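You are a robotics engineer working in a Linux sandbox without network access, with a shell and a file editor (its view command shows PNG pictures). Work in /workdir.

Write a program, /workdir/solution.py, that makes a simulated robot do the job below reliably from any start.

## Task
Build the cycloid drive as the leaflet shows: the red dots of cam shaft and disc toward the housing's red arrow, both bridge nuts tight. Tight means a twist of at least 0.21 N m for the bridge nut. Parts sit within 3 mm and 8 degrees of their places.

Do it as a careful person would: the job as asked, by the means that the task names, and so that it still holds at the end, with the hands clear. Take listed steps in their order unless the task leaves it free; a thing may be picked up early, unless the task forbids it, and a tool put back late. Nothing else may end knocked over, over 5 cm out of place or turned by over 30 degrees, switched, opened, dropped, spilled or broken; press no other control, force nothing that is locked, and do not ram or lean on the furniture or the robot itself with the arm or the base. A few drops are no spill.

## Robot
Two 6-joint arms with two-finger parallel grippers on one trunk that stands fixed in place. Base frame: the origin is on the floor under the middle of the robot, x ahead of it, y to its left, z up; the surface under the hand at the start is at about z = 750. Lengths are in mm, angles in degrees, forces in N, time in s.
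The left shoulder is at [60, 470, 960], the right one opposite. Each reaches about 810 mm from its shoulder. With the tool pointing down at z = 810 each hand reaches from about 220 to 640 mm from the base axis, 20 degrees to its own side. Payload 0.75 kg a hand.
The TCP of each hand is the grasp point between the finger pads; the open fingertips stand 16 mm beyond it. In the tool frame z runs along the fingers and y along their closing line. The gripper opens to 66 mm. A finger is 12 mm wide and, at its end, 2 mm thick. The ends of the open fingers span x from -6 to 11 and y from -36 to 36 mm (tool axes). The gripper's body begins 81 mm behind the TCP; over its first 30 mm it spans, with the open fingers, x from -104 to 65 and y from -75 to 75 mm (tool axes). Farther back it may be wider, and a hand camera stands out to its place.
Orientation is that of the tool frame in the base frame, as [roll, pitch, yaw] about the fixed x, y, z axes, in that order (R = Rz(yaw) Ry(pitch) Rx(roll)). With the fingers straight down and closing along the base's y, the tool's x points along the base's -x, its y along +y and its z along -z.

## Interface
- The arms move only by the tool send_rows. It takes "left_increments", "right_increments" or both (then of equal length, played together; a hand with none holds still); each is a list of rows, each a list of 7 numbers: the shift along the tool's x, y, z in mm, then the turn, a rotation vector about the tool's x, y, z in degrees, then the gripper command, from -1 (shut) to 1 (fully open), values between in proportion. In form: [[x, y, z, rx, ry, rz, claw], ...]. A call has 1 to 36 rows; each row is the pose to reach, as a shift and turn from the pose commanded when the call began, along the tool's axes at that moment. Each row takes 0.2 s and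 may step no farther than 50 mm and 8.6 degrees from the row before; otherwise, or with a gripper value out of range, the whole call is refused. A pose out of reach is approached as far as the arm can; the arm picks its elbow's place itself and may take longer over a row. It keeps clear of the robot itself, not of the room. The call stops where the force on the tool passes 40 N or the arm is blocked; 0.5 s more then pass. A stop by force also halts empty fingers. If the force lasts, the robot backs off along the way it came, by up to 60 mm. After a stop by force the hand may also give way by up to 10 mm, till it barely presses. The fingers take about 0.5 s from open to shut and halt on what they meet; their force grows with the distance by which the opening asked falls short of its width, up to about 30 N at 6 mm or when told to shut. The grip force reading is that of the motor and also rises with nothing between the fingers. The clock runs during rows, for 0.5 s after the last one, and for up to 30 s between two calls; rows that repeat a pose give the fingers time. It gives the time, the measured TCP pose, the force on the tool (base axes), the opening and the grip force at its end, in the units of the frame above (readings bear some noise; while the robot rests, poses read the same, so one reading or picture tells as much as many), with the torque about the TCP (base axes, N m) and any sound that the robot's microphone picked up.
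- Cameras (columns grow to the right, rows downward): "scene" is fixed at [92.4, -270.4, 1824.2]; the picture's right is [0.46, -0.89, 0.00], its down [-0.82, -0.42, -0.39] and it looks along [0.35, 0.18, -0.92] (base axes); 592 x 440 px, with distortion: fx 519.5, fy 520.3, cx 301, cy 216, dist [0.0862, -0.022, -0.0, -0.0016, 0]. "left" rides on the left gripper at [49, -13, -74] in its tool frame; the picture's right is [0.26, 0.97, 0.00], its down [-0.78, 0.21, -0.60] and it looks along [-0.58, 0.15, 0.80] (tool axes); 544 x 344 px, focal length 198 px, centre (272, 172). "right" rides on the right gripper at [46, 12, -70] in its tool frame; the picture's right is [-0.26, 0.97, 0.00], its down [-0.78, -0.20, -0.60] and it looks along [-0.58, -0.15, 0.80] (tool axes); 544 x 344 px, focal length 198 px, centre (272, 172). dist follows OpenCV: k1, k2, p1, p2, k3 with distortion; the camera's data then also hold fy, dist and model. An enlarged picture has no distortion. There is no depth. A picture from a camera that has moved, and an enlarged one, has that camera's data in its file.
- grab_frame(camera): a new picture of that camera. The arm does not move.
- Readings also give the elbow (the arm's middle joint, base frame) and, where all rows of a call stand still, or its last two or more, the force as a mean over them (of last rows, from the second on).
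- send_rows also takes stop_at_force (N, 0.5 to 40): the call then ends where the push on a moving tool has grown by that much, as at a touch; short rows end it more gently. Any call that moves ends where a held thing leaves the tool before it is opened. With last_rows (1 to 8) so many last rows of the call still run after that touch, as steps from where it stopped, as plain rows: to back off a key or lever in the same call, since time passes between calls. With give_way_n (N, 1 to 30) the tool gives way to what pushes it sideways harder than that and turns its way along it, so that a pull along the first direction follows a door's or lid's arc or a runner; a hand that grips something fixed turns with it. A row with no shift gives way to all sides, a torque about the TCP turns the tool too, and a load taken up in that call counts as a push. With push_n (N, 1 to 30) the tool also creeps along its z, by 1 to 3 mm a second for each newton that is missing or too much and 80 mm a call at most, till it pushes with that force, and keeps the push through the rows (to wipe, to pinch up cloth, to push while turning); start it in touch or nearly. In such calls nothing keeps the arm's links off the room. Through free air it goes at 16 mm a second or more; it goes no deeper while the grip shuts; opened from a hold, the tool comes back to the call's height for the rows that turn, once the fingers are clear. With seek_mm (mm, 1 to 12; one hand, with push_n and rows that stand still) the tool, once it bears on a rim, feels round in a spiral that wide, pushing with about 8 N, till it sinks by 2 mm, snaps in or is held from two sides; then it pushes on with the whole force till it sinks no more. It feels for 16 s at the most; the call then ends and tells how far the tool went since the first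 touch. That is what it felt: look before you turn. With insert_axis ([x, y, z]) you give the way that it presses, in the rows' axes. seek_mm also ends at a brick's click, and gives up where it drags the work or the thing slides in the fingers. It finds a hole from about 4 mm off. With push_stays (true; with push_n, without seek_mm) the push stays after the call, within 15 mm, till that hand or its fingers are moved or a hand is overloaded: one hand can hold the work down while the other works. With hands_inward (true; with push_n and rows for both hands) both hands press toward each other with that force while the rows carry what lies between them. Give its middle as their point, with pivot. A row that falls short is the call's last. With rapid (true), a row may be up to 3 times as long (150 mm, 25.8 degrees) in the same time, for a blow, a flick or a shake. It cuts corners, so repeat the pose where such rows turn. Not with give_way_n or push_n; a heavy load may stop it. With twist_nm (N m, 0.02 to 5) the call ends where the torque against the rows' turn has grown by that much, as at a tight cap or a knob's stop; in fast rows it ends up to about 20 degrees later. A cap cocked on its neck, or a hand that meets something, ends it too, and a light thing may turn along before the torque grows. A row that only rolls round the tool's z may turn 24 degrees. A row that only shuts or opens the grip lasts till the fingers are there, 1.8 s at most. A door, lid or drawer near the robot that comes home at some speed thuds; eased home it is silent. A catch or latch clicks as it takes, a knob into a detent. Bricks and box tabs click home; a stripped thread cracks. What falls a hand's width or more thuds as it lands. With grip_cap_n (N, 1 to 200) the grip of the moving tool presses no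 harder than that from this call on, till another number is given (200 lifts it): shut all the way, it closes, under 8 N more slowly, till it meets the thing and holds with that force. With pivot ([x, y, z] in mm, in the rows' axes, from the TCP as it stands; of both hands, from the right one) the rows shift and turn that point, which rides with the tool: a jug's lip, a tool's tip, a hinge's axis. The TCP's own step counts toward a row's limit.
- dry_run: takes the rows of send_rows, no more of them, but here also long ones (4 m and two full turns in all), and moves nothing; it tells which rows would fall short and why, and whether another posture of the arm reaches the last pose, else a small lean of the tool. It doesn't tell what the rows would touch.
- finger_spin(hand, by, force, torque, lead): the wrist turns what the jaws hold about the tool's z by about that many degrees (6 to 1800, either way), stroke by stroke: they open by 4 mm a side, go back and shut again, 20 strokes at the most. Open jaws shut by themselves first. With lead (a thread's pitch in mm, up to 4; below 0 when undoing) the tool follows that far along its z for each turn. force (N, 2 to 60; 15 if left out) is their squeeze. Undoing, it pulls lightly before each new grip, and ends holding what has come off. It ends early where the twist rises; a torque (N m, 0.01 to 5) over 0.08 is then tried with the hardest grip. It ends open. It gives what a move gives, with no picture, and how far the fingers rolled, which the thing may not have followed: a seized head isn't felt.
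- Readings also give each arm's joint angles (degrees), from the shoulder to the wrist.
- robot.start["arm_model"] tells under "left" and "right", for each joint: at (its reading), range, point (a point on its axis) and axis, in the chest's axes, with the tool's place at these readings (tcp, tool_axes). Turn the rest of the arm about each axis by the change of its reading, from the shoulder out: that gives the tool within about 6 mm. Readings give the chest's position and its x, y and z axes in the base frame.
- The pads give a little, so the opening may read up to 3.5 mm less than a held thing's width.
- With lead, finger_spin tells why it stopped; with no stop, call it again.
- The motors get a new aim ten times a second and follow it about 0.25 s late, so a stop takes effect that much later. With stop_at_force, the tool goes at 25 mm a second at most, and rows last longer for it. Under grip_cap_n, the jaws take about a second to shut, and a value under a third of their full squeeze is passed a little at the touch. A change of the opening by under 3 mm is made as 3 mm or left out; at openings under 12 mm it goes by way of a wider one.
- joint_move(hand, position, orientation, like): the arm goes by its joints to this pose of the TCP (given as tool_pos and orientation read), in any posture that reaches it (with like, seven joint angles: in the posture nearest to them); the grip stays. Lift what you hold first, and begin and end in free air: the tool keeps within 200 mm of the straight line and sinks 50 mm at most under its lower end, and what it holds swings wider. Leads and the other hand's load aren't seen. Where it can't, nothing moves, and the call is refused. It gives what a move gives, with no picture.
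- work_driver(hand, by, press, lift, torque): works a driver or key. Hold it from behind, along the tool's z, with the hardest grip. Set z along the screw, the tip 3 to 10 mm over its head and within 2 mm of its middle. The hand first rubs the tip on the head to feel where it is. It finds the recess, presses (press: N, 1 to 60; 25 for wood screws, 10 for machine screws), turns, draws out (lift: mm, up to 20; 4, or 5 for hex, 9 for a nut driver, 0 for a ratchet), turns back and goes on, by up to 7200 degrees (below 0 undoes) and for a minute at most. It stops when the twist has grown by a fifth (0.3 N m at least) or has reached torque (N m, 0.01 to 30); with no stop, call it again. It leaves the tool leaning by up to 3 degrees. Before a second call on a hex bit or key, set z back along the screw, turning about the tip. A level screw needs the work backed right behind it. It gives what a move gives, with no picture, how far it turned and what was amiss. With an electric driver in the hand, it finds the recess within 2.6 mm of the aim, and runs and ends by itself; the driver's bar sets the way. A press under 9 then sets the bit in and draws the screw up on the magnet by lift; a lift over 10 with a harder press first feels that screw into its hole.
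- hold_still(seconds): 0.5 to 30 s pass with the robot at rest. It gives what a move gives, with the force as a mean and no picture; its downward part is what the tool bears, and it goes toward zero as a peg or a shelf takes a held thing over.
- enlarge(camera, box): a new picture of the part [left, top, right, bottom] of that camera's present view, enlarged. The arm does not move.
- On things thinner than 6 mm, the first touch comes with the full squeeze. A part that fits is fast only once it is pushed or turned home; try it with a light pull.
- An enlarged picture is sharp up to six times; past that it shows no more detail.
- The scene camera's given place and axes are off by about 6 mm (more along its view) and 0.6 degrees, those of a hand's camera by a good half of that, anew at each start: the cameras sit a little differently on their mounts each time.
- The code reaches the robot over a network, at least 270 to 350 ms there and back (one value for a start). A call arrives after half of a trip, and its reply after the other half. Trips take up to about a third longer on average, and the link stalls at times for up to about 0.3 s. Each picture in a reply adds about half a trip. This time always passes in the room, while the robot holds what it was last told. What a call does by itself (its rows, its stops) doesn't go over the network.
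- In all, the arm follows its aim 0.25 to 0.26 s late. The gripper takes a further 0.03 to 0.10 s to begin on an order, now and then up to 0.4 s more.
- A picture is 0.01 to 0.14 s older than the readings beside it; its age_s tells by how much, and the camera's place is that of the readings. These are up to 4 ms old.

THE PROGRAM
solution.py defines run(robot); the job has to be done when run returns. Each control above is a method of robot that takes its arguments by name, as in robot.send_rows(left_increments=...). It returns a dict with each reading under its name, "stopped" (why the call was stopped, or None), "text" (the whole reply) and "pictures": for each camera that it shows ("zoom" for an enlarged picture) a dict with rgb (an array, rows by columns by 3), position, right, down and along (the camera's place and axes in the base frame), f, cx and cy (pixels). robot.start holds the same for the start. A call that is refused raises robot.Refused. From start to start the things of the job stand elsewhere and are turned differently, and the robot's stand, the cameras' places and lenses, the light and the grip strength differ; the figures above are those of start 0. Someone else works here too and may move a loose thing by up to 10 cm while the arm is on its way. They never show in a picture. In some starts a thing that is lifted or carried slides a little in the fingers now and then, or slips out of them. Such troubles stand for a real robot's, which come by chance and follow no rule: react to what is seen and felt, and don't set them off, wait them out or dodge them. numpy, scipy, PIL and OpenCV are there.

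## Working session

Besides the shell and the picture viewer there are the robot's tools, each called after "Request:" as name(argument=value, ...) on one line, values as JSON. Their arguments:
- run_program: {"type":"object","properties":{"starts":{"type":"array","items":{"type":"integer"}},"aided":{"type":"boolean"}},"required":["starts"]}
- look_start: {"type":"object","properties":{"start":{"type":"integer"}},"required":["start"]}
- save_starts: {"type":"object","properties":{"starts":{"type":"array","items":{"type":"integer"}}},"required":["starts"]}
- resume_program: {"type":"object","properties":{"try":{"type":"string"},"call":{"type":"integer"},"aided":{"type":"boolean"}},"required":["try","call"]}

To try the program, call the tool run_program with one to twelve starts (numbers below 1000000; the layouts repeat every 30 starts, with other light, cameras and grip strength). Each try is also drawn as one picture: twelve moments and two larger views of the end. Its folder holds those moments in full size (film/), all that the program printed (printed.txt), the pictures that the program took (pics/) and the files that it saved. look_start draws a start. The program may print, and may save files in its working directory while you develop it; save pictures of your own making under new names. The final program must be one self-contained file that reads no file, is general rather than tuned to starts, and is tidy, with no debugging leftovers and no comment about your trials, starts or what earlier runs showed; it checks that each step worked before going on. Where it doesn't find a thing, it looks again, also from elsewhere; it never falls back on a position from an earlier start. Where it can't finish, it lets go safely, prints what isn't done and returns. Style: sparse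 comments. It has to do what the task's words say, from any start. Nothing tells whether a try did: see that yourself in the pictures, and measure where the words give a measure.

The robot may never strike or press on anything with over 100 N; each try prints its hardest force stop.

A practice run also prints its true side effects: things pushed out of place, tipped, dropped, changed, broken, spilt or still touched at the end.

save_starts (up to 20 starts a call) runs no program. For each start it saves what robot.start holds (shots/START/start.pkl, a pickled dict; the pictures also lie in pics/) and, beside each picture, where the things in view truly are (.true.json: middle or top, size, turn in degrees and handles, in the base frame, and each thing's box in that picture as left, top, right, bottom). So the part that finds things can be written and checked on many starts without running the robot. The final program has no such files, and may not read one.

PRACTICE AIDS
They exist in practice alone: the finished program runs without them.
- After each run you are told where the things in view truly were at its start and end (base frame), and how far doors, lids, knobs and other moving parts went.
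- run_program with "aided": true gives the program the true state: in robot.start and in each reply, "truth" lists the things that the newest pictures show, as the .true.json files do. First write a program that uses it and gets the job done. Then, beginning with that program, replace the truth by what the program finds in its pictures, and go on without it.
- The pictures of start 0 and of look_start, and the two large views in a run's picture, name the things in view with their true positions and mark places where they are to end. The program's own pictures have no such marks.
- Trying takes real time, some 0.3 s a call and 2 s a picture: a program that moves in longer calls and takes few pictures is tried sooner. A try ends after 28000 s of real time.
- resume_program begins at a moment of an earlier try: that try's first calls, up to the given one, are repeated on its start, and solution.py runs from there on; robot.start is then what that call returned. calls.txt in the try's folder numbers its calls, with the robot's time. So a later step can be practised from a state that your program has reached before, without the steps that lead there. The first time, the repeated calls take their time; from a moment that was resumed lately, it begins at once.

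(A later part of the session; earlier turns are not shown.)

```bash
cd /workdir && cat src/30_view.py src/40_arm.py
```

```text
# ---------------------------------------------------------------- pictures

def sample(image, uv):
    uv = np.ascontiguousarray(uv, np.float32)
    flat = uv.reshape(-1, 2)
    padded = np.zeros(((len(flat) // 256 + 1) * 256, 2), np.float32)
    padded[:len(flat)] = flat
    out = cv2.remap(image, padded.reshape(-1, 256, 2), None, cv2.INTER_LINEAR)
    return out.reshape((len(padded),) + image.shape[2:])[:len(flat)].reshape(uv.shape[:-1] + image.shape[2:])


class Image:
    def __init__(self, rgb):
        self.rgb = rgb


@functools.lru_cache(maxsize=8)
def reduced(image, factor):
    return Image(cv2.resize(image.rgb.astype(np.float32), None, fx=factor, fy=factor, interpolation=cv2.INTER_AREA))


@functools.lru_cache(maxsize=10)
def edge_maps(image):
    """The squared gradient as size and doubled direction, its noise level, and the clear directions."""
    smooth = cv2.GaussianBlur(np.sqrt(image.rgb.astype(np.float32) + 4), (0, 0), 1.0)
    gx = cv2.Scharr(smooth, cv2.CV_32F, 1, 0, scale=1 / 32)
    gy = cv2.Scharr(smooth, cv2.CV_32F, 0, 1, scale=1 / 32)
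    ones = np.ones((1, 3), np.float32)
    xx, yy, xy = (cv2.transform(a * b, ones) for a, b in ((gx, gx), (gy, gy), (gx, gy)))
    field = cv2.merge([xx + yy, xx - yy, 2 * xy])
    grain = float(np.median(field[::3, ::3, 0])) + 2e-4
    return field, grain, field[..., 1:] / (field[..., :1] + 6 * grain)


def doubled(normals):
    return np.stack([normals[..., 0] ** 2 - normals[..., 1] ** 2, 2 * normals[..., 0] * normals[..., 1]], -1)


class View:
    """A picture, the camera's pose, and the bodies before the lens in the camera's frame."""

    def __init__(self, image, focal, centre, pose, screens=(), arm=None):
        self.image, self.rgb, self.size = image, image.rgb, np.array(image.rgb.shape[1::-1])
        self.focal, self.centre, self.pose, self.screens = focal, np.asarray(centre, float), pose, list(screens)
        self.arm, self.joints = arm, arm and arm.joints

    @property
    def eye(self):
        return self.pose[:3, 3]

    def seen_from(self, pose):
        other = copy.copy(self)
        other.pose = pose
        return other

    def coarse(self, point, scale):
        """The same view with about so many pixels to a mm at that point."""
        k = 2 ** (-max(0, round(2 * np.log2(self.scale(point) / scale))) / 2)
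        if k == 1:
            return self
        return View(reduced(self.image, k), self.focal * k, (self.centre + 0.5) * k - 0.5, self.pose, self.screens)

    def local(self, points):
        return (points - self.eye) @ self.pose[:3, :3]

    def project(self, points):
        local = self.local(points)
        return self.focal * local[..., :2] / np.maximum(local[..., 2:], 1) + self.centre

    def rays(self, uv):
        flat = (np.asarray(uv, float) - self.centre) / self.focal
        return np.concatenate([flat, np.ones(flat.shape[:-1] + (1,))], -1) @ self.pose[:3, :3].T

    def on_level(self, uv, z):
        rays = self.rays(uv)
        return self.eye + rays * ((z - self.eye[2]) / np.minimum(rays[..., 2:], -1e-3))

    def scale(self, point):
        return self.focal / max(self.local(point)[2], 1)

    def shows(self, points, others=(), border=3):
        uv = self.project(points)
        seen = ((uv > border) & (uv < self.size - 1 - border)).all(1) & (self.local(points)[:, 2] > 20)
        bodies = [(shape, self.pose @ pose, 0.8) for shape, pose in self.screens]
        for shape, pose, margin in bodies + [(shape, pose, 0.3) for shape, pose in others]:
            if seen.any():
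                back = inverse(pose)
                seen[seen] = ~shape.hides(carry(back, points[seen]), carry(back, self.eye), margin)
        return seen

    def place(self, outline, pose):
        """An outline's points in the room, and their normals in the picture."""
        points, tangents = carry(pose, outline[0]), outline[1] @ pose[:3, :3].T
        along = self.project(points + 0.1 * tangents) - self.project(points)
        return points, unit(along[:, ::-1] * [1, -1])

    def contour(self, shape, pose, others=()):
        """The part of the outline that is in sight, and its share of the whole."""
        points, normals = self.place(shape.outline(carry(inverse(pose), self.eye)), pose)
        seen = self.shows(points, others)
        return points[seen], normals[seen], float(seen.mean())

    def scan(self, points, normals, offsets):
        """How well the picture's edges agree with a contour, for each of these shifts of it."""
        local = self.local(points).astype(np.float32)
        moves = (offsets @ self.pose[:3, :3]).astype(np.float32)
        x, y, z = (moves[:, k, None] + local[:, k] for k in range(3))
        zoom = np.float32(self.focal) / np.maximum(z, 1)
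        u, v = x * zoom + np.float32(self.centre[0]), y * zoom + np.float32(self.centre[1])
        flow = cv2.remap(edge_maps(self.image)[2], u, v, cv2.INTER_LINEAR)
        return flow.reshape(len(moves), -1) @ doubled(normals).astype(np.float32).ravel() / len(points)

    def edges(self, uv, normals, span):
        """How far along each normal the picture has an edge, and how clear that edge is."""
        steps = np.arange(-np.ceil(span) - 1, np.ceil(span) + 1.1, 0.5)
        field, grain, _ = edge_maps(self.image)
        field = sample(field, uv[:, None] + steps[:, None] * normals[:, None])
        across = (field[..., 1:] * doubled(normals)[:, None]).sum(-1)
        size = np.sqrt(np.maximum(field[..., 0] + across, 0) / 2)
        clear = np.maximum(across, 0) / (field[..., 0] + 12 * grain)
        peak = (size[:, 2:-2] >= size[:, 1:-3]) & (size[:, 2:-2] >= size[:, 3:-1])
        merit = peak * clear[:, 2:-2] * size[:, 2:-2] ** 0.4 * np.exp(-0.7 * (steps[2:-2] / span) ** 2)
        row, best = np.arange(len(uv)), merit.argmax(1) + 2
        before, at, after = size[row, best - 2], size[row, best], size[row, best + 2]
        fine = np.clip(0.5 * (before - after) / np.minimum(before - 2 * at + after, -1e-9), -0.7, 0.7)
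        return steps[best] + fine, clear[row, best] * (merit.max(1) > 0)

    def slopes(self, points, normals, origin):
        """How each edge point moves along its normal with a nudge about origin."""
        local = self.local(points)
        inner = np.c_[normals, -(normals * local[:, :2]).sum(1) / local[:, 2]] * self.focal / local[:, 2:]
        outer = inner @ self.pose[:3, :3].T
        return np.c_[outer, np.cross(points - origin, outer)]

    def likely(self, kind, points):
        """Whether the picture around each point has the edges and the colour for such a part."""
        def share(sign, window):
            size = max(3, int(window * self.scale(points.mean(0))))
            return sample(cv2.blur(sign.astype(np.float32), (size, size)), self.project(points))

        r, g, b = cv2.split(self.rgb.astype(np.float32))
        good = share(np.linalg.norm(edge_maps(self.image)[2], axis=2) > 0.6, min(kind.span, 60)) > 0.12
        if kind.stain == "dark":
            around = cv2.medianBlur(g.astype(np.uint8), int(35 * self.scale(points.mean(0))) * 2 + 1)
            good &= share(g < 0.7 * around, 18) > 0.35
        elif kind.stain:
            good &= share(r > 1.5 * b + 4 if kind.stain == "warm" else b > 1.45 * r + 4, kind.radius * 1.5) > 0.25
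        return good

    def redness(self, points, others=()):
        """For the points in sight, whether each is red."""
        r, g, b = sample(self.rgb.astype(np.float32), self.project(points[self.shows(points, others)])).T
        return (r > 1.6 * g + 5) & (g < 1.35 * b + 10)


# ---------------------------------------------------------------- fitting shapes to pictures

class Fit:
    """A shape's pose in one view, how firmly the view fixes it, and how well the edges agree."""

    def __init__(self, view, shape, pose, prior, firmness, others=(), spans=(1.6, 0.9, 0.5, 0.3)):
        self.view, self.pose, self.score, self.share = view, pose, 0.0, 0.0
        self.firmness, self.pull = np.zeros((6, 6)), np.zeros(6)
        for span in spans:
            points, normals, self.share = view.contour(shape, self.pose, others)
            if len(points) < 12:
                self.score = 0.0
                return
            span = max(2.0, span * view.scale(points.mean(0)))
            offsets, clear = view.edges(view.project(points), normals, span)
            slopes = view.slopes(points, normals, self.pose[:3, 3])
            back, step = firmness @ gap(self.pose, prior), np.zeros(6)
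            for soft in (1.0, 0.6, 0.4, 0.3):
                weight = clear / (1 + ((offsets - slopes @ step) / (soft * span)) ** 2)
                self.firmness = slopes.T @ (slopes * weight[:, None])
                step = np.linalg.solve(self.firmness + firmness, slopes.T @ (weight * offsets) + back)
            misses = offsets - slopes @ step
            self.pull = slopes.T @ (weight * misses)
            self.pose = nudge(self.pose, step)
            self.score = float((np.sqrt(clear) * np.exp(-0.5 * (misses / (0.5 * span)) ** 2)).mean())

    def softened(self, slack):
        """Firmness and pull, given that the camera's own pose is known only so well."""
        ease = np.linalg.inv(np.eye(6) + self.firmness * slack ** 2)
        firmness = ease @ self.firmness
        return (firmness + firmness.T) / 2, ease @ self.pull


def grid(reach, step, axes=(X, Y)):
    line = np.arange(-round(reach / step), round(reach / step) + 1) * step
    a, b = (v.ravel() for v in np.meshgrid(line, line))
    return a[:, None] * axes[0] + b[:, None] * axes[1]


def match(view, shape, poses, offsets, step, others=(), keep=3):
    """The best of these poses, each moved by its best offset."""
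    found = []
    for pose in poses:
        small = view.coarse(pose[:3, 3], 1.8 / step)
        points, normals, share = small.contour(shape, pose, others)
        if len(points) >= 12:
            thin = slice(None, None, len(points) // 120 + 1)
            scores = small.scan(points[thin], normals[thin], offsets)
            found.append((float(scores.max()) * min(1.0, 2 * share), shift(offsets[scores.argmax()]) @ pose))
    return sorted(found, key=lambda item: -item[0])[:keep]


# ---------------------------------------------------------------- the arms

UPPER_ARM, FOREARM, HAND = 305.94, 300.0, 199.8
LOWEST = np.array([-150, -50, 20, -150, 8, -168]) * DEG
HIGHEST = np.array([150, 79, 150, 150, 118, 168]) * DEG
FULL_OPENING = 66.0

# A joint stops short of its aim by its play, which grows with the load, and droops under the load.
PLAY = np.array([0.12, 0.17, 0.17, 0.13, 0.17, 0.13]) * DEG
PLAY_PER_LOAD = np.array([0, 0.08, 0.08, 0, 0, 0]) * DEG
DROOP_PER_LOAD = np.array([0, 0.14, 0.14, 0.5, 0.35, 0]) * DEG
SMALL_STEP = np.array([0.05, 0.05, 0.05, 0.2, 0.2, 0.2]) * DEG
SHOULDER = np.eye(6)[1]

# An arm's errors: the joints' offsets, their bending per N m, and a nudge of the camera's mount.
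ARM_USUAL = np.r_[np.array([0, 0.15, -0.6, 0, 0, 0, 0, 0, 0.15, 0.27, 0.17, 0]) * DEG, np.zeros(6)]
ARM_DOUBT = np.r_[np.array([1, 0.7, 0.7, 2.5, 1.7, 3.5, 0, 0.05, 0.08, 0.1, 0.1, 0]) * DEG, [4] * 3, [0.7 * DEG] * 3]


def about(axis, angle):
    c, s = np.cos(angle), np.sin(angle)
    i, j = (axis + 1) % 3, (axis + 2) % 3
    out = np.zeros(np.shape(angle) + (3, 3))
    out[..., axis, axis] = 1
    out[..., i, i], out[..., i, j], out[..., j, i], out[..., j, j] = c, -s, s, c
    return out


def compose(rotation, position):
    pose = np.zeros(np.broadcast_shapes(rotation.shape[:-2], np.shape(position)[:-1]) + (4, 4))
    pose[..., :3, :3], pose[..., :3, 3], pose[..., 3, 3] = rotation, position, 1
    return pose


def pointing_down(yaw, tilt):
    """Tool axes that lean toward yaw by tilt, with the camera on the lower side."""
    return about(2, yaw) @ about(1, np.pi - tilt)


class Linkage:
    """The kinematics of one arm."""

    def __init__(self, shoulder):
        self.shoulder = np.array(shoulder, float)

    def chain(self, joints):
        """The joints' points and axes, and the tool's pose."""
        base = about(2, joints[..., 0])
        upper = base @ about(1, joints[..., 1])
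        fore = upper @ about(1, joints[..., 2])
        rolled = fore @ about(2, joints[..., 3])
        tool = rolled @ about(1, joints[..., 4]) @ about(2, joints[..., 5])
        elbow = self.shoulder + UPPER_ARM * upper[..., 2]
        wrist = elbow + FOREARM * fore[..., 2]
        shoulder = np.broadcast_to(self.shoulder, wrist.shape)
        points = np.stack([shoulder, shoulder, elbow, wrist, wrist, wrist], -2)
        axes = np.stack([base[..., 2], base[..., 1], base[..., 1], fore[..., 2], rolled[..., 1], tool[..., 2]], -2)
        return points, axes, compose(tool, wrist + HAND * tool[..., 2])

    def pose(self, joints):
        return self.chain(joints)[2]

    def joints(self, pose):
        wrist = pose[..., :3, 3] - HAND * pose[..., :3, 2] - self.shoulder
        cosine = ((wrist ** 2).sum(-1) - UPPER_ARM ** 2 - FOREARM ** 2) / (2 * UPPER_ARM * FOREARM)
        bend = np.arccos(np.clip(cosine, -1, 1))
        swing = np.arctan2(wrist[..., 1], wrist[..., 0])
        lift = (np.arctan2(np.hypot(wrist[..., 0], wrist[..., 1]), wrist[..., 2])
                - np.arctan2(FOREARM * np.sin(bend), UPPER_ARM + FOREARM * np.cos(bend)))
        m = np.swapaxes(about(2, swing) @ about(1, lift + bend), -1, -2) @ pose[..., :3, :3]
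        return np.stack([swing, lift, bend, np.arctan2(m[..., 1, 2], m[..., 0, 2]),
                         np.arccos(np.clip(m[..., 2, 2], -1, 1)), np.arctan2(m[..., 2, 1], -m[..., 2, 0])], -1)

    def torques(self, joints):
        """What the arm's own weight puts on each joint, in N m."""
        points, axes, tool = self.chain(joints)
        elbow, wrist = points[..., 2, :], points[..., 3, :]
        masses = [(0.79, 0.3 * self.shoulder + 0.7 * elbow, 2), (0.73, (elbow + wrist) / 2, 3),
                  (0.9, wrist + 70 * tool[..., :3, 2] - 8 * tool[..., :3, 0], 6)]
        total = np.zeros(np.shape(joints))
        for mass, at, count in masses:
            lever = at[..., None, :] - points[..., :count, :]
            total[..., :count] += 0.0098 * mass * (axes[..., :count, 1] * lever[..., 0]
                                                   - axes[..., :count, 0] * lever[..., 1])
        return total

    def slopes(self, joints, point):
        """How a nudge about that point, carried by the tool, follows from the joints."""
        points, axes, _ = self.chain(joints)
        return np.c_[np.cross(axes, point - points), axes].T


def lens_pose(picture):
    axes = np.array([picture[key] for key in ("right", "down", "along")], float).T
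    return compose(Rotation.from_matrix(axes).as_matrix(), np.array(picture["position"], float))


class Stopped(Exception):
    """The robot ended a move early."""


class Arm:
    """One arm. Joints are as the motors read them; poses are where the hand truly is."""

    def __init__(self, robot, side):
        self.robot, self.side = robot, side
        self.sign = 1 if side == "left" else -1
        self.linkage = Linkage((60, 470 * self.sign, 960))
        self.read(robot.start)
        self.aim, self.ways, self.trim = self.joints, np.zeros(6), None
        self.claw = 1.0
        self.load, self.failures = None, []
        wide = robot.start["pictures"][side]
        self.wide = View(Image(np.asarray(wide["rgb"])), wide["f"], (wide["cx"] - 0.5, wide["cy"] - 0.5), np.eye(4))
        self.given_mount = inverse(self.linkage.pose(self.joints)) @ lens_pose(wide)
        self.errors = ARM_USUAL.copy()

    def read(self, reply):
        self.reply = reply
        axes = Rotation.from_euler("xyz", reply[self.side + "_orientation"], degrees=True).as_matrix()
        self.joints = self.linkage.joints(compose(axes, np.array(reply[self.side + "_tool_pos"], float)))
        self.opening, self.twist = float(reply[self.side + "_opening"]), reply[self.side + "_ft_torque"][2]
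        return reply

    def true_joints(self, joints, errors=None):
        errors = self.errors if errors is None else errors
        return joints + errors[:6] + errors[6:12] * self.linkage.torques(joints)

    def pose_at(self, joints):
        return self.linkage.pose(self.true_joints(joints))

    def joints_for(self, pose):
        joints = self.linkage.joints(pose)
        return 2 * joints - self.true_joints(joints)

    def leeway(self, joints):
        """How far the joints are from their limits, or, as a like angle, the hand from the arm's own foot."""
        reach = np.linalg.norm((self.linkage.pose(joints)[..., :3, 3] - self.linkage.shoulder)[..., :2], axis=-1)
        return np.minimum(np.minimum(joints - LOWEST, HIGHEST - joints).min(-1), (reach - 175) / UPPER_ARM)

    @property
    def tool(self):
        return self.pose_at(self.joints)

    @property
    def mount(self):
        return nudge(self.given_mount, self.errors[12:])

    def picture(self, points=None):
        """A view of the whole field, or enlarged so that it just holds these points."""
        if points is None:
            shot = self.robot.grab_frame(camera=self.side)["pictures"][self.side]
        else:
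            uv, size = self.wide.seen_from(self.tool @ self.mount).project(points), self.wide.size
            box = size * np.clip(((uv.max(0) - uv.min(0)) / size).max(), 1 / 6, 1)
            corner = np.clip((uv.max(0) + uv.min(0) - box) / 2, 0, size - box)
            box = [int(round(v)) for v in (*corner, *(corner + box))]
            shot = self.robot.enlarge(camera=self.side, box=box)["pictures"]["zoom"]
        self.joints = self.linkage.joints(lens_pose(shot) @ inverse(self.given_mount))
        screens = [(finger_solids(self.opening), np.eye(4))] + ([self.load.body] if self.load else [])
        return View(Image(np.asarray(shot["rgb"])), float(shot["f"]), (shot["cx"] - 0.5, shot["cy"] - 0.5),
                    self.tool @ self.mount, [(shape, inverse(self.mount) @ pose) for shape, pose in screens], self)

    def play(self, rows):
        rows = np.c_[rows, np.full(len(rows), self.claw)].tolist()
        return self.read(self.robot.send_rows(**{self.side + "_increments": rows}))["stopped"]

    def send(self, path):
        """Plays a list of joint aims, one a row."""
        for first in range(0, len(path), 36):
            part = np.array(path[first:first + 36])
            steps = inverse(self.linkage.pose(self.aim)) @ self.linkage.pose(part)
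            self.aim = part[-1]
            turns = Rotation.from_matrix(steps[:, :3, :3]).as_rotvec(degrees=True)
            reason = self.play(np.c_[steps[:, :3, 3], turns])
            lag = gap(self.linkage.pose(self.joints), self.linkage.pose(self.aim))
            if reason or "out of reach" in self.reply["text"] or norm(lag[:3]) > 45 or norm(lag[3:]) > 9 * DEG:
                self.back_off()
                raise Stopped(reason or "a pose was out of reach")

    def stride(self, start, end, pace):
        """Joint aims from start to end, in steps no longer than pace mm."""
        poses = self.linkage.pose(start + np.linspace(0, 1, 9)[:, None] * (end - start))
        steps = np.array([gap(a, b) for a, b in zip(poses, poses[1:])])
        rows = 8 * max(np.linalg.norm(steps[:, :3], axis=1).max() / pace,
                       np.linalg.norm(steps[:, 3:], axis=1).max() / (min(8.0, pace / 2) * DEG))
        count = int(rows) + 1
        return list(start + (np.arange(1, count + 1) / count)[:, None] * (end - start))

    def lead(self, joints, ways):
        """The aim that brings the joints there when they move these ways."""
        torques = self.linkage.torques(joints)
        return joints + ways * (PLAY + PLAY_PER_LOAD * np.abs(torques)) - DROOP_PER_LOAD * torques

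    def go(self, stations, pace=45.0, onward=False):
        """Moves through these joint stations. Onward, it keeps the lead that the aim has now."""
        trim = self.aim - self.lead(self.joints, self.ways) if onward else 0.0
        path, last = [self.aim], self.joints
        for joints, step in zip(stations, np.broadcast_to(pace, len(stations))):
            ways = np.where(np.abs(joints - last) > 0.02 * DEG, np.sign(joints - last), self.ways)
            if (ways != self.ways).any():
                path += self.stride(path[-1], self.lead(last, ways) + trim, 45.0)
            path += self.stride(path[-1], self.lead(joints, ways) + trim, step)
            last, self.ways, self.trim = joints, ways, None
        self.send(path[1:] + path[-1:])

    def course(self, poses):
        """The aims for a row of closely spaced poses; joints that hardly move on the way get no lead."""
        joints = self.joints_for(poses)
        return self.lead(joints, np.clip(np.gradient(joints, axis=0) / (0.4 * DEG), -1, 1))

    def follow(self, aims):
        self.ways, self.trim = np.zeros(6), None
        self.send(self.stride(self.aim, aims[0], 45.0) + [*aims[1:], aims[-1]])

    def correction(self, pose, point):
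        """The step of the shoulder and the wrist that takes a point of the tool to where that pose has it.

        These follow small steps well; the other joints, and a shoulder that turns back, do not.
        """
        step, used, weights = np.zeros(6), [1, 3, 4, 5], np.array([1, 1, 1, 5, 5, 60])
        for _ in range(3):
            now = self.pose_at(self.joints + step)
            miss = np.r_[carry(pose, point) - carry(now, point), turn_of(pose @ inverse(now))]
            slopes = self.linkage.slopes(self.true_joints(self.joints + step), carry(now, point))[:, used]
            step[used] += np.linalg.lstsq(slopes * weights[:, None], miss * weights, rcond=None)[0]
        return np.maximum(step, np.where(SHOULDER, 0, -np.inf))

    def jog(self, step, pace=4.0):
        """Moves on by a small step. Joints that are to stay get an aim in the middle of their play."""
        trim = self.aim - self.lead(self.joints, self.ways)
        if self.trim is not None:
            trim[3:] = (self.trim + (trim - self.trim) * (self.ways != 0) / 2)[3:]
        self.ways, self.trim = np.clip(step / SMALL_STEP, -1, 1), trim
        start = self.lead(self.joints, self.ways) + trim
        self.send(self.stride(self.aim, start, 45.0) + self.stride(start, start + step, pace) + [start + step])

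    def steer(self, pose, point):
        self.jog(self.correction(pose, point))
        return carry(pose, point) - carry(self.tool, point)

    def line_up(self, pose, point):
        """Sets the wrist so that lowering the shoulder alone takes the point to where that pose has it."""
        goal = carry(pose, point)
        for _ in range(6):
            step, height = self.correction(pose, point), carry(self.tool, point)[2] - goal[2]
            if height < 8 and norm((carry(self.pose_at(self.joints + step * SHOULDER), point) - goal)[:2]) < 0.5:
                return
            step[1] *= 1 - 6 / height if height > 8 else 0
            self.jog(step)

    def sink(self, depth):
        self.jog(SHOULDER * depth / norm((self.tool[:3, 3] - self.linkage.shoulder)[:2]), 2.0)

    def jump(self, joints):
        """Goes there by an order that doesn't build on the last aim."""
        self.ways, self.trim = np.zeros(6), None
        aim = self.lead(joints, self.ways)
        pose = self.linkage.pose(aim)
        angles = Rotation.from_matrix(pose[:3, :3]).as_euler("xyz", degrees=True)
        self.read(self.robot.joint_move(hand=self.side, position=pose[:3, 3].tolist(), orientation=angles.tolist(),
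                                        like=list(self.reply[self.side + "_joint angles"])))
        self.aim = aim

    def back_off(self):
        """Rises from wherever the last order has left the aim, and takes a known aim again."""
        if not self.load:
            self.set_opening(self.opening + 12)
        self.play(np.outer([0, 0, 10, 20, 30, 40, 40], np.r_[self.tool[2, :3], 0, 0, 0]))
        self.jump(np.clip(self.joints, LOWEST, HIGHEST))

    def set_opening(self, opening):
        self.claw = float(np.clip(2 * opening / FULL_OPENING - 1, -1, 1))

    def open_to(self, opening, rows=3):
        self.set_opening(opening)
        self.send([self.aim] * rows)
```

```bash
cd /workdir && cat src/45_survey.py src/48_find.py src/50_room.py
```

```text
# ---------------------------------------------------------------- learning where the arms truly are

def loose(place, angle):
    """The firmness of a pose that is known to about so many mm and radians."""
    return np.diag(np.r_[np.ones(3) * place, np.ones(3) * angle] ** -2.0)


class Sighting:
    """What one view says about the pose of a fixed thing, or of the fingers, before the lens."""

    def __init__(self, fit, thing, slack):
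        self.arm, self.joints, self.thing = fit.view.arm, fit.view.joints, thing
        firmness, pull = fit.softened(np.repeat(slack, 3))
        values, vectors = np.linalg.eigh(firmness)
        root = np.sqrt(np.maximum(values, 1e-6))
        self.weights = root[:, None] * vectors.T @ np.kron(np.eye(2), fit.view.pose[:3, :3])
        self.bias = vectors.T @ pull / root
        self.seen = inverse(fit.view.pose) @ fit.pose


def adjust(sightings):
    """Sets the arms' errors and the places of the sighted things so that all sightings agree."""
    arms = list(dict.fromkeys(s.arm for s in sightings))
    things = list(dict.fromkeys(s.thing for s in sightings if s.thing))
    weights, bias, seen, joints = (np.array([getattr(s, name) for s in sightings])
                                   for name in ("weights", "bias", "seen", "joints"))
    owner = np.array([arms.index(s.arm) for s in sightings])
    target = np.array([things.index(s.thing) if s.thing else -1 for s in sightings])

    def unpack(x):
        errors = ARM_USUAL + x[:18 * len(arms)].reshape(-1, 18) * ARM_DOUBT
        moves = x[18 * len(arms):].reshape(-1, 3) * [30, 30, 0.1]
        return errors, [nudge(t.pose, np.r_[m[:2], 0, 0, 0, m[2]]) for t, m in zip(things, moves)]

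    def misses(x):
        errors, poses = unpack(x)
        local = np.array(poses + [np.eye(4)])[target]
        for k, arm in enumerate(arms):
            fixed = (owner == k) & (target >= 0)
            local[fixed] = np.linalg.solve(arm.linkage.pose(arm.true_joints(joints[fixed], errors[k])), local[fixed])
            local[owner == k] = inverse(nudge(arm.given_mount, errors[k, 12:])) @ local[owner == k]
        turns = Rotation.from_matrix(local[:, :3, :3] @ seen[:, :3, :3].transpose(0, 2, 1)).as_rotvec()
        return (weights @ np.c_[local[:, :3, 3] - seen[:, :3, 3], turns][..., None])[..., 0] - bias

    x = np.r_[np.concatenate([(arm.errors - ARM_USUAL) / (ARM_DOUBT + 1e-12) for arm in arms]), np.zeros(3 * len(things))]
    trust = np.ones((len(sightings), 1))
    for _ in range(5):
        now = misses(x)
        slopes = np.array([((misses(x + 1e-4 * e) - now) * trust).ravel() for e in np.eye(len(x))]).T * 1e4
        x -= np.linalg.solve(slopes.T @ slopes + np.eye(len(x)), slopes.T @ (now * trust).ravel() + x)
        trust = (1 + (misses(x) ** 2).sum(1, keepdims=True) / 25) ** -0.5
    errors, poses = unpack(x)
    for arm, row in zip(arms, errors):
        arm.errors = row
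    for thing, pose in zip(things, poses):
        thing.pose = pose
    return misses(x)


def search_fingers(view):
    arm = view.arm
    edges, prior = finger_edges(arm.opening), view.pose @ inverse(arm.mount)
    view.screens = []
    starts = [prior @ shift(unit(arm.mount[:3, 3]) * depth) for depth in range(-12, 13, 4)]
    found = match(view, edges, starts, grid(18, 0.8, view.pose[:3, :2].T), 0.8)
    fits = [Fit(view, edges, pose, prior, loose(5, 1.2 * DEG)) for _, pose in found]
    return max(fits, key=lambda fit: fit.score, default=None)


def ring_of_holes():
    shape = Shape(3.0).circle(5.17, PLATE)
    for hole in RING:
        shape.circle(6.17, PLATE, hole)
    return shape


def search_housing(view, point, reach):
    """The housing's fit in a view whose own pose may be far off."""
    ring, fits = ring_of_holes(), []
    starts = [standing([point[0], point[1], TABLE + dz], yaw) for yaw in np.arange(0, 40, 5) * DEG for dz in (-12, 12)]
    for _, pose in match(view, ring, starts, grid(reach, 3.0), 3.0, keep=2):
        pose = Fit(view, ring, pose, pose, loose(15, 5 * DEG), spans=(4, 2.5, 1.5)).pose
        for yaw in np.arange(9) * 40 * DEG:
            start = pose @ turn(Z * yaw)
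            if view.redness(carry(start, HOUSING.marks)).any():
                fits.append(Fit(view, HOUSING.shape, start, start, loose(15, 5 * DEG)))
    return max(fits, key=lambda fit: fit.score, default=None)


# ---------------------------------------------------------------- finding things

WORKSPACE = np.array([(190.0, -620.0), (650.0, 520.0)])


def ground_points(low, high, step):
    return lattice(np.arange(low[0], high[0], step), np.arange(low[1], high[1], step), (TABLE,))


def search_mats(views):
    """The two dark squares on the light table, from all views laid together."""
    step, low = 3.0, WORKSPACE[0] - 60
    points = ground_points(low, WORKSPACE[1] + 60, step) + Z * MAT_HEIGHT
    total, count = np.zeros(len(points)), np.zeros(len(points))
    for view in views:
        seen = view.shows(points)
        total[seen] += np.log(sample(view.rgb, view.project(points[seen])).mean(1) + 10)
        count[seen] += 1
    size = (len(np.unique(points[:, 0])), -1)
    light = np.where(count > 0, total / np.maximum(count, 1), np.nan).reshape(size).astype(np.float32)
    along = np.linspace(-0.45, 0.45, 16) * MAT_SIDE
    best, yaws = np.zeros(light.shape), np.zeros(light.shape)
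    margin = int(MAT_SIDE / step)
    padded = np.pad(light, margin, constant_values=np.nan)

    def moved(offset):
        i, j = np.rint(offset[:2] / step).astype(int) + margin
        return padded[i:i + light.shape[0], j:j + light.shape[1]]

    for yaw in np.arange(0, 90, 3) * DEG:
        score = 0
        for out, across in (polar(1, yaw + np.array([k, k + 1]) * np.pi / 2) for k in range(4)):
            for place in out * MAT_SIDE / 2 + along[:, None] * across:
                score += np.nan_to_num(np.clip(moved(place + 7 * out) - moved(place - 7 * out), -0.3, 0.3))
        yaws[score > best] = yaw
        best = np.maximum(best, score)
    mats, best = [], best.ravel() / (0.3 * 4 * len(along))
    while len(mats) < 2 and best.max() > 0.4:
        at = points[best.argmax()] * [1, 1, 0] + Z * TABLE
        mats.append(Thing(MAT, standing(at, yaws.ravel()[best.argmax()])))
        best[np.linalg.norm(points - at, axis=1) < MAT_SIDE] = 0
    return mats


def sharpen(thing, view, others=(), reach=5.0, slack=(0.2, 0.1 * DEG), turns=((0, 0, 0),), least=0.4):
    """Corrects the thing's pose by one more view, and gives the fit."""
    slack, middle = np.repeat(slack, 3), thing.middle
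    view = view.coarse(middle, thing.kind.detail)
    step = max(0.8, reach / 12, 1.0 / view.scale(middle))
    starts = [shift(middle) @ turn(vector) @ shift(-middle) @ thing.pose for vector in turns]
    found = match(view, thing.shape, starts, grid(reach, step, view.pose[:3, :2].T), step, others, keep=2)
    room = np.linalg.inv(thing.spread + np.diag(slack ** 2))
    spans = np.array([1.6, 0.9, 0.5, 0.3]) * max(1.0, step / 1.2) ** np.array([1, 1, 0.5, 0])
    fits = [Fit(view, thing.shape, pose, thing.pose, room, others, spans) for _, pose in found or [(0, thing.pose)]]
    if found and thing.kind in (PIN, SHAFT) and view.scale(middle) > 4:
        starts = [shift(unit(middle - view.eye) * depth) @ found[0][1] for depth in range(-4, 5, 2)]
        found = match(view, thing.shape, starts, grid(2.4, 0.4, view.pose[:3, :2].T), 0.45, others, keep=2)
        fits += [Fit(view, thing.shape, pose, thing.pose, room, others, (0.7, 0.5, 0.3)) for _, pose in found]
    fit = max(fits, key=lambda item: item.score)
    if fit.score > least:
        firmness, pull = fit.softened(slack)
        thing.learn(firmness, firmness @ gap(thing.pose, fit.pose) + pull)
    return fit


def fit_held(load, view, others=()):
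    """The fit of a part between the fingers, where it may have slid, and swung about their closing line."""
    kind, pad = load.kind, np.array([PAD_X, 0, TIP - 4])
    view = view.coarse(load.middle, kind.detail)
    small, found = view.coarse(load.middle, 4.0), []
    offsets = lattice(np.arange(-16, 17) / 2, (-0.4, 0, 0.4), np.arange(-24, 29) / 2)
    for pitch in np.sinh(np.arange(-14, 15) / 4) * 3 * DEG:
        pose = shift(pad) @ turn(Y * pitch) @ shift(-pad) @ load.pose
        points, normals, _ = small.contour(kind.shape, pose, others)
        if len(points) >= 12:
            thin = slice(None, None, len(points) // 120 + 1)
            oddness = np.log1p(((offsets / [1, 0.4, 0.8]) ** 2).sum(1) + (pitch / (1.5 * DEG)) ** 2)
            scores = small.scan(points[thin], normals[thin], offsets) - 0.025 * oddness
            found.append((scores.max(), shift(offsets[scores.argmax()]) @ pose))
    firmness = loose(np.array([0.4, 0.3, 0.3]), np.array([1, 1, 2]) * DEG)
    spans = (np.clip(kind.span / 36, 0.8, 1.6), 0.8, 0.5, 0.3)
    fits = [(score, Fit(view, kind.shape, pose, pose, firmness, others, spans))
            for score, pose in sorted(found, key=lambda item: -item[0])[:3]]
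    return max(fits, key=lambda item: item[0] + item[1].score, default=(0, None))[1]


@functools.lru_cache(maxsize=None)
def rests(kind, step):
    """The ways in which such a part may rest, with its middle over the origin."""
    def yaws(arc, radius):
        count = int(arc * radius / (2.5 * step)) + 1
        return [turn(Z * arc * k / count) for k in range(count)]

    poses = yaws(kind.period, {SHAFT: ECCENTRIC, FLANGE: 0}.get(kind, kind.radius))
    if kind.rolls:
        poses += [yaw @ turn(Y * np.pi / 2) @ turn(Z * roll * np.pi / 2)
                  for yaw in yaws(np.pi * (2 - kind.reversible), kind.span / 2.5)
                  for roll in ((-1, 0, 1) if kind.period else (0,))]
    if kind is BUSH:
        poses += [yaw @ turn(Y * 24 * DEG) for yaw in yaws(2 * np.pi, 5)]
    poses = [pose @ shift(-kind.middle) for pose in poses]
    return np.array([shift(-Z * carry(pose, kind.corners)[:, 2].min()) @ pose for pose in poses])


@functools.lru_cache(maxsize=2000)
def rough_outline(shape, way):
    points, tangents = shape.outline(250 * unit(np.array(way)))
    thin = slice(None, None, len(points) // 60 + 1)
    return points[thin], tangents[thin]


def candidates(kind, view, ground, step, count):
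    """The likeliest poses of such a part on these points of the ground, by one view."""
    inner = Z * min(kind.height / 2, 14)
    points = ground[view.shows(ground + inner, border=8)]
    if len(points):
        points = points[view.coarse(points.mean(0), 1.8 / step).likely(kind, points + inner)]
    tiles = (points[:, :2] // max(64, kind.span)) @ [1, 100]
    poses, found = rests(kind, step), []
    for tile in np.unique(tiles):
        places = points[tiles == tile]
        centre = places.mean(0)
        small, scores = view.coarse(centre, 1.8 / step), np.zeros((len(poses), len(places)))
        for row, pose in zip(scores, shift(centre) @ poses):
            way = tuple(np.rint(6 * unit((view.eye - pose[:3, 3]) @ pose[:3, :3])))
            row[:] = small.scan(*small.place(rough_outline(kind.shape, way), pose), places - centre)
        best = scores.max(0)
        while best.max() > 0.22:
            k = best.argmax()
            found.append((best[k], shift(places[k]) @ poses[scores[:, k].argmax()]))
            best[np.linalg.norm(places - places[k], axis=1) < min(kind.span / 2, 20)] = 0
    return sorted(found, key=lambda item: -item[0])[:count]


def clash(thing, other):
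    """Whether two things would fill the same room."""
    def inside(a, b):
        points = carry(inverse(b.pose) @ a.pose, np.r_[0.6 * a.kind.corners + 0.4 * a.kind.middle, [a.kind.middle]])
        return any(solid.distance(points).min() < -0.5 for solid in b.shape.solids)

    near = norm(thing.middle - other.middle) < (thing.kind.span + other.kind.span) / 2
    return near and (inside(thing, other) or inside(other, thing))


def search_parts(kind, count, views, ground, known, area, ceiling):
    """Up to so many parts of a kind that several views agree on, best first."""
    step = float(np.clip(kind.span / 28, 1.8, 3.5))
    points = ground_points(*area, step)
    points[:, 2] = ground.height(points)
    points = points[points[:, 2] < ceiling] + Z * RAILS * (kind is BRIDGE)
    others = [thing.body for thing in known]
    guesses = [(score, pose, view) for view in views
               for score, pose in candidates(kind, view, points, step, count + 2)]
    tried, found = [], []
    for _, pose, first in sorted(guesses, key=lambda item: -item[0]):
        thing = Thing(kind, pose, 2.5, 8 * DEG)
        if any(clash(thing, other) for other in known + [t for t in found if t.score > 0.6]):
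            continue
        if sum(norm(thing.middle - middle) < 6 for middle in tried) > 1 or len(tried) > 6 + 3 * count:
            continue
        tried.append(thing.middle)
        scores = []
        for view in [first] + sorted((v for v in views if v is not first), key=lambda v: -v.scale(thing.middle)):
            if len(scores) < 4 and view.shows(thing.corners[::5], others).mean() > 0.6:
                scores.append(sharpen(thing, view, others, 4 if scores else 2, (1.0, 0.3 * DEG)).score)
        thing.score = np.mean((sorted(scores)[::-1] + [0.3, 0.3])[:max(2, len(scores) - 1)])
        found.append(thing)
    chosen = []
    for thing in sorted(found, key=lambda t: -t.score):
        if not any(clash(thing, other) for other in known + chosen):
            chosen.append(thing)
    return chosen


def variants(thing):
    """The thing, and copies in the poses that it could be mistaken for."""
    axis, turns = thing.pose[:3, 2], [np.zeros(3)]
    if len(thing.kind.marks):
        turns += [axis * k * np.pi / 4 for k in range(1, 8)]
    if thing.kind is BUSH:
        turns += list(polar(14 * DEG, np.arange(6) * np.pi / 3))
    copies = [Thing(thing.kind, thing.pose, 3.0, 8 * DEG) for _ in turns]
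    for other, vector in zip(copies, turns):
        other.turn_by(vector)
    return copies


def scrutinise(thing, views, others):
    """Settles the thing's pose by close views, and tells how well they agree with it."""
    rated = []
    for other in variants(thing):
        fits = [sharpen(other, view, others, 7, (0.8, 0.3 * DEG)) for view in views]
        score = np.mean([fit.score for fit in fits])
        red = [v for fit in fits for v in fit.view.redness(carry(fit.pose, thing.kind.marks), [(thing.shape, fit.pose)])]
        rated.append((score + 0.2 * np.mean(red + [0]), score, other.pose))
    _, score, thing.pose = max(rated, key=lambda item: item[0])
    return score


def align_flange(flange, views, others):
    """Turns the flange's pose to where low views show its pins."""
    pins, spins, total = flange_pins(), np.arange(0, 90, 0.5) * DEG, 0
    for view in views:
        seen = Thing(FLANGE, flange.pose, 2.0, 0.5 * DEG)
        pose = sharpen(seen, view, others).pose
        small, plate = view.coarse(seen.middle, 2.0), Shape().rod(36, 17.3, 22.3)
        outlines = [small.contour(pins, pose @ turn(Z * spin), others + [(plate, pose)]) for spin in spins]
        total += np.array([len(points) and len(points) * small.scan(points, normals, np.zeros((1, 3)))[0]
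                           for points, normals, _ in outlines])
    flange.pose = flange.pose @ turn(Z * spins[np.argmax(total)])
    return total


def settle(thing, ground):
    """Puts the thing's pose squarely on the ground that it is nearest to."""
    kind, axis = thing.kind, thing.pose[:3, 2]
    levels = np.r_[ground.height(thing.corners), ground.height(thing.corners, 3)]
    upright = abs(axis[2]) > 0.7
    tip = np.cross(axis, unit(axis * (Z if upright else 1 - Z)))
    if norm(tip) < (12 if np.ptp(levels) < 1 else 4) * DEG and (upright or kind is not SHAFT):
        thing.turn_by(tip)
    if kind is BRIDGE:
        levels = np.r_[levels, levels + RAILS]
    rises = levels - thing.corners[:, 2].min()
    rise = rises[np.abs(rises).argmin()]
    thing.pose = shift(Z * rise * (abs(rise) < 5)) @ thing.pose


# ---------------------------------------------------------------- room to move

CLUTTER = TABLE + 68


class Terrain:
    """The height of everything on the table, to tell where a hand may go."""

    ORIGIN, SIZE = np.array([60.0, -760.0]), (760, 1520)
    OWN_FRAME = (180.0, 875.0)
    LEAFLET_LEAN, LEAFLET_HEIGHT = 0.45, 270.0

    def __init__(self, bodies, leaflet=np.inf, sides=(-np.inf, np.inf)):
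        x, y = (np.arange(count) + first for count, first in zip(self.SIZE, self.ORIGIN))
        self.heights = np.full(self.SIZE, TABLE, np.float32)
        self.heights[:, (y < sides[0]) | (y > sides[1])] = CLUTTER
        wall = TABLE + np.clip((x - leaflet) / self.LEAFLET_LEAN, 0, self.LEAFLET_HEIGHT)
        np.maximum(self.heights, wall[:, None], out=self.heights)
        self.heights[x < self.OWN_FRAME[0]] = self.OWN_FRAME[1]
        for shape, pose in bodies:
            for solid in shape.solids:
                self.paint(solid, pose)
        self.widened = {0: self.heights}

    def paint(self, solid, pose):
        corners = carry(pose, solid.corners)[:, :2] - self.ORIGIN
        low = np.clip(np.floor(corners.min(0)), 0, self.SIZE).astype(int)
        high = np.clip(np.ceil(corners.max(0)) + 1, 0, self.SIZE).astype(int)
        x, y = np.ogrid[low[0]:high[0], low[1]:high[1]]
        planes = solid.planes @ inverse(pose)
        steep = np.where(np.abs(planes[:, 2]) < 1e-4, 1e-4, planes[:, 2])
        z = -((x[..., None] + self.ORIGIN[0]) * planes[:, 0] + (y[..., None] + self.ORIGIN[1]) * planes[:, 1]
              + planes[:, 3] - 0.3) / steep
        top, bottom = z[..., steep > 0].min(-1), z[..., steep < 0].max(-1)
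        window = self.heights[low[0]:high[0], low[1]:high[1]]
        window[:] = np.where(top >= bottom, np.maximum(window, top - 0.3), window)

    def height(self, points, margin=0):
        """The greatest height within margin of each point."""
        if margin not in self.widened:
            kernel = cv2.getStructuringElement(cv2.MORPH_ELLIPSE if margin < 8 else cv2.MORPH_RECT,
                                               (2 * margin + 1,) * 2)
            self.widened[margin] = cv2.dilate(self.heights, kernel)
        cells = np.clip(np.rint(points[..., :2] - self.ORIGIN).astype(int), 0, np.array(self.SIZE) - 1)
        return self.widened[margin][cells[..., 0], cells[..., 1]]

    def headroom(self, poses, points, margin, floor=TABLE):
        """For each pose, how far the lowest of these points stays above what is beneath it."""
        placed = np.swapaxes(poses[..., :3, :3] @ points.T, -1, -2) + poses[..., None, :3, 3]
        return (placed[..., 2] - np.maximum(self.height(placed, margin), floor)).min(-1)


def hull_points(arm):
    points = [finger_points(max(arm.opening, (arm.claw + 1) * FULL_OPENING / 2))[::2], BODY_POINTS]
    if arm.load:
        corners = arm.load.corners
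        points += [corners[::len(corners) // 80 + 1], carry(arm.load.pose, arm.load.shape.points[::4])]
    return np.concatenate(points)


def raised(arm, pose, rise):
    """The joints for the pose that much higher, drawn in where it would be out of reach."""
    pose = shift(Z * rise) @ pose
    inward = unit((arm.linkage.shoulder - pose[:3, 3]) * [1, 1, 0])
    for pull in range(0, 100, 2):
        joints = arm.joints_for(shift(inward * pull) @ pose)
        if joints[2] >= LOWEST[2] - 5 * DEG and joints[1] <= HIGHEST[1] + DEG:
            break
    return np.clip(joints, LOWEST - 5 * DEG, HIGHEST + 3 * DEG)


def travel(arm, terrain, goal):
    """Goes straight up, across above anything that may stand on the table, and down to the goal's joints."""
    points, ends = hull_points(arm), (arm.tool, arm.pose_at(goal))
    lows = np.array([carry(pose, points)[:, 2].min() for pose in ends])
    options = []
    for level in CLUTTER + np.array([25, 40, 55, 75, 100, 130, 165, 200]):
        rises = np.maximum(level - lows, 0)
        first, last = (raised(arm, pose, rise) for pose, rise in zip(ends, rises))
        poses = arm.pose_at(first + np.linspace(0, 1, 40)[:, None] * (last - first))
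        options.append((min(terrain.headroom(poses, points, 15, CLUTTER).min(), 18), -level, *rises))
        if options[-1][0] == 18:
            break
    up, down = max(options)[2:]
    legs = [(raised(arm, ends[0], rise), pace) for rise, pace in ((15, 8), (45, 20), (up, 35)) if 1 < rise <= up]
    legs += [(raised(arm, ends[1], rise), pace) for rise, pace in ((down, 45), (30, 30)) if 1 < rise <= down]
    arm.go(*zip(*legs, (goal, 20 if down > 1 else 45)))


def viewpoint(arm, terrain, point, distance, way):
    """Joints from which the camera sees the point from about that far, and about along way."""
    swing = heading(point - arm.linkage.shoulder)
    yaw, tilt, reach = (v.ravel() for v in np.meshgrid(
        swing + np.arange(-165, 166, 15) * DEG, np.arange(-30, 51, 10) * DEG, (1, 1.2, 1.5, 2)))
    lens = arm.mount[:3, 3]
    ray = unit(np.array([30 if way[2] < -0.55 else -70, 0, TIP]) - lens)
    axes = pointing_down(yaw, tilt)
    poses = compose(axes, point - axes @ lens - (axes @ ray) * (distance * reach)[:, None])
    joints = arm.joints_for(poses)
    cost = (np.arccos(np.clip(axes @ ray @ way, -1, 1)) / (10 * DEG) + 4 * (reach - 1)
            + np.abs(joints - arm.joints).max(1) / (90 * DEG) + np.abs(joints[:, 3]) / (60 * DEG))
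    cost += 1e3 * (arm.leeway(joints) < 0) + 1e3 * (terrain.headroom(poses, hull_points(arm), 15, CLUTTER) < 18)
    return joints[cost.argmin()] if cost.min() < 1e3 else None


def slanted(bearing, angle):
    """The way of a look toward bearing, by angle off straight down."""
    return polar(np.sin(angle), bearing, -np.cos(angle))


def box_around(point, reach, low=0.0, high=0.0):
    return point + lattice((-reach, reach), (-reach, reach), (low, high))
```

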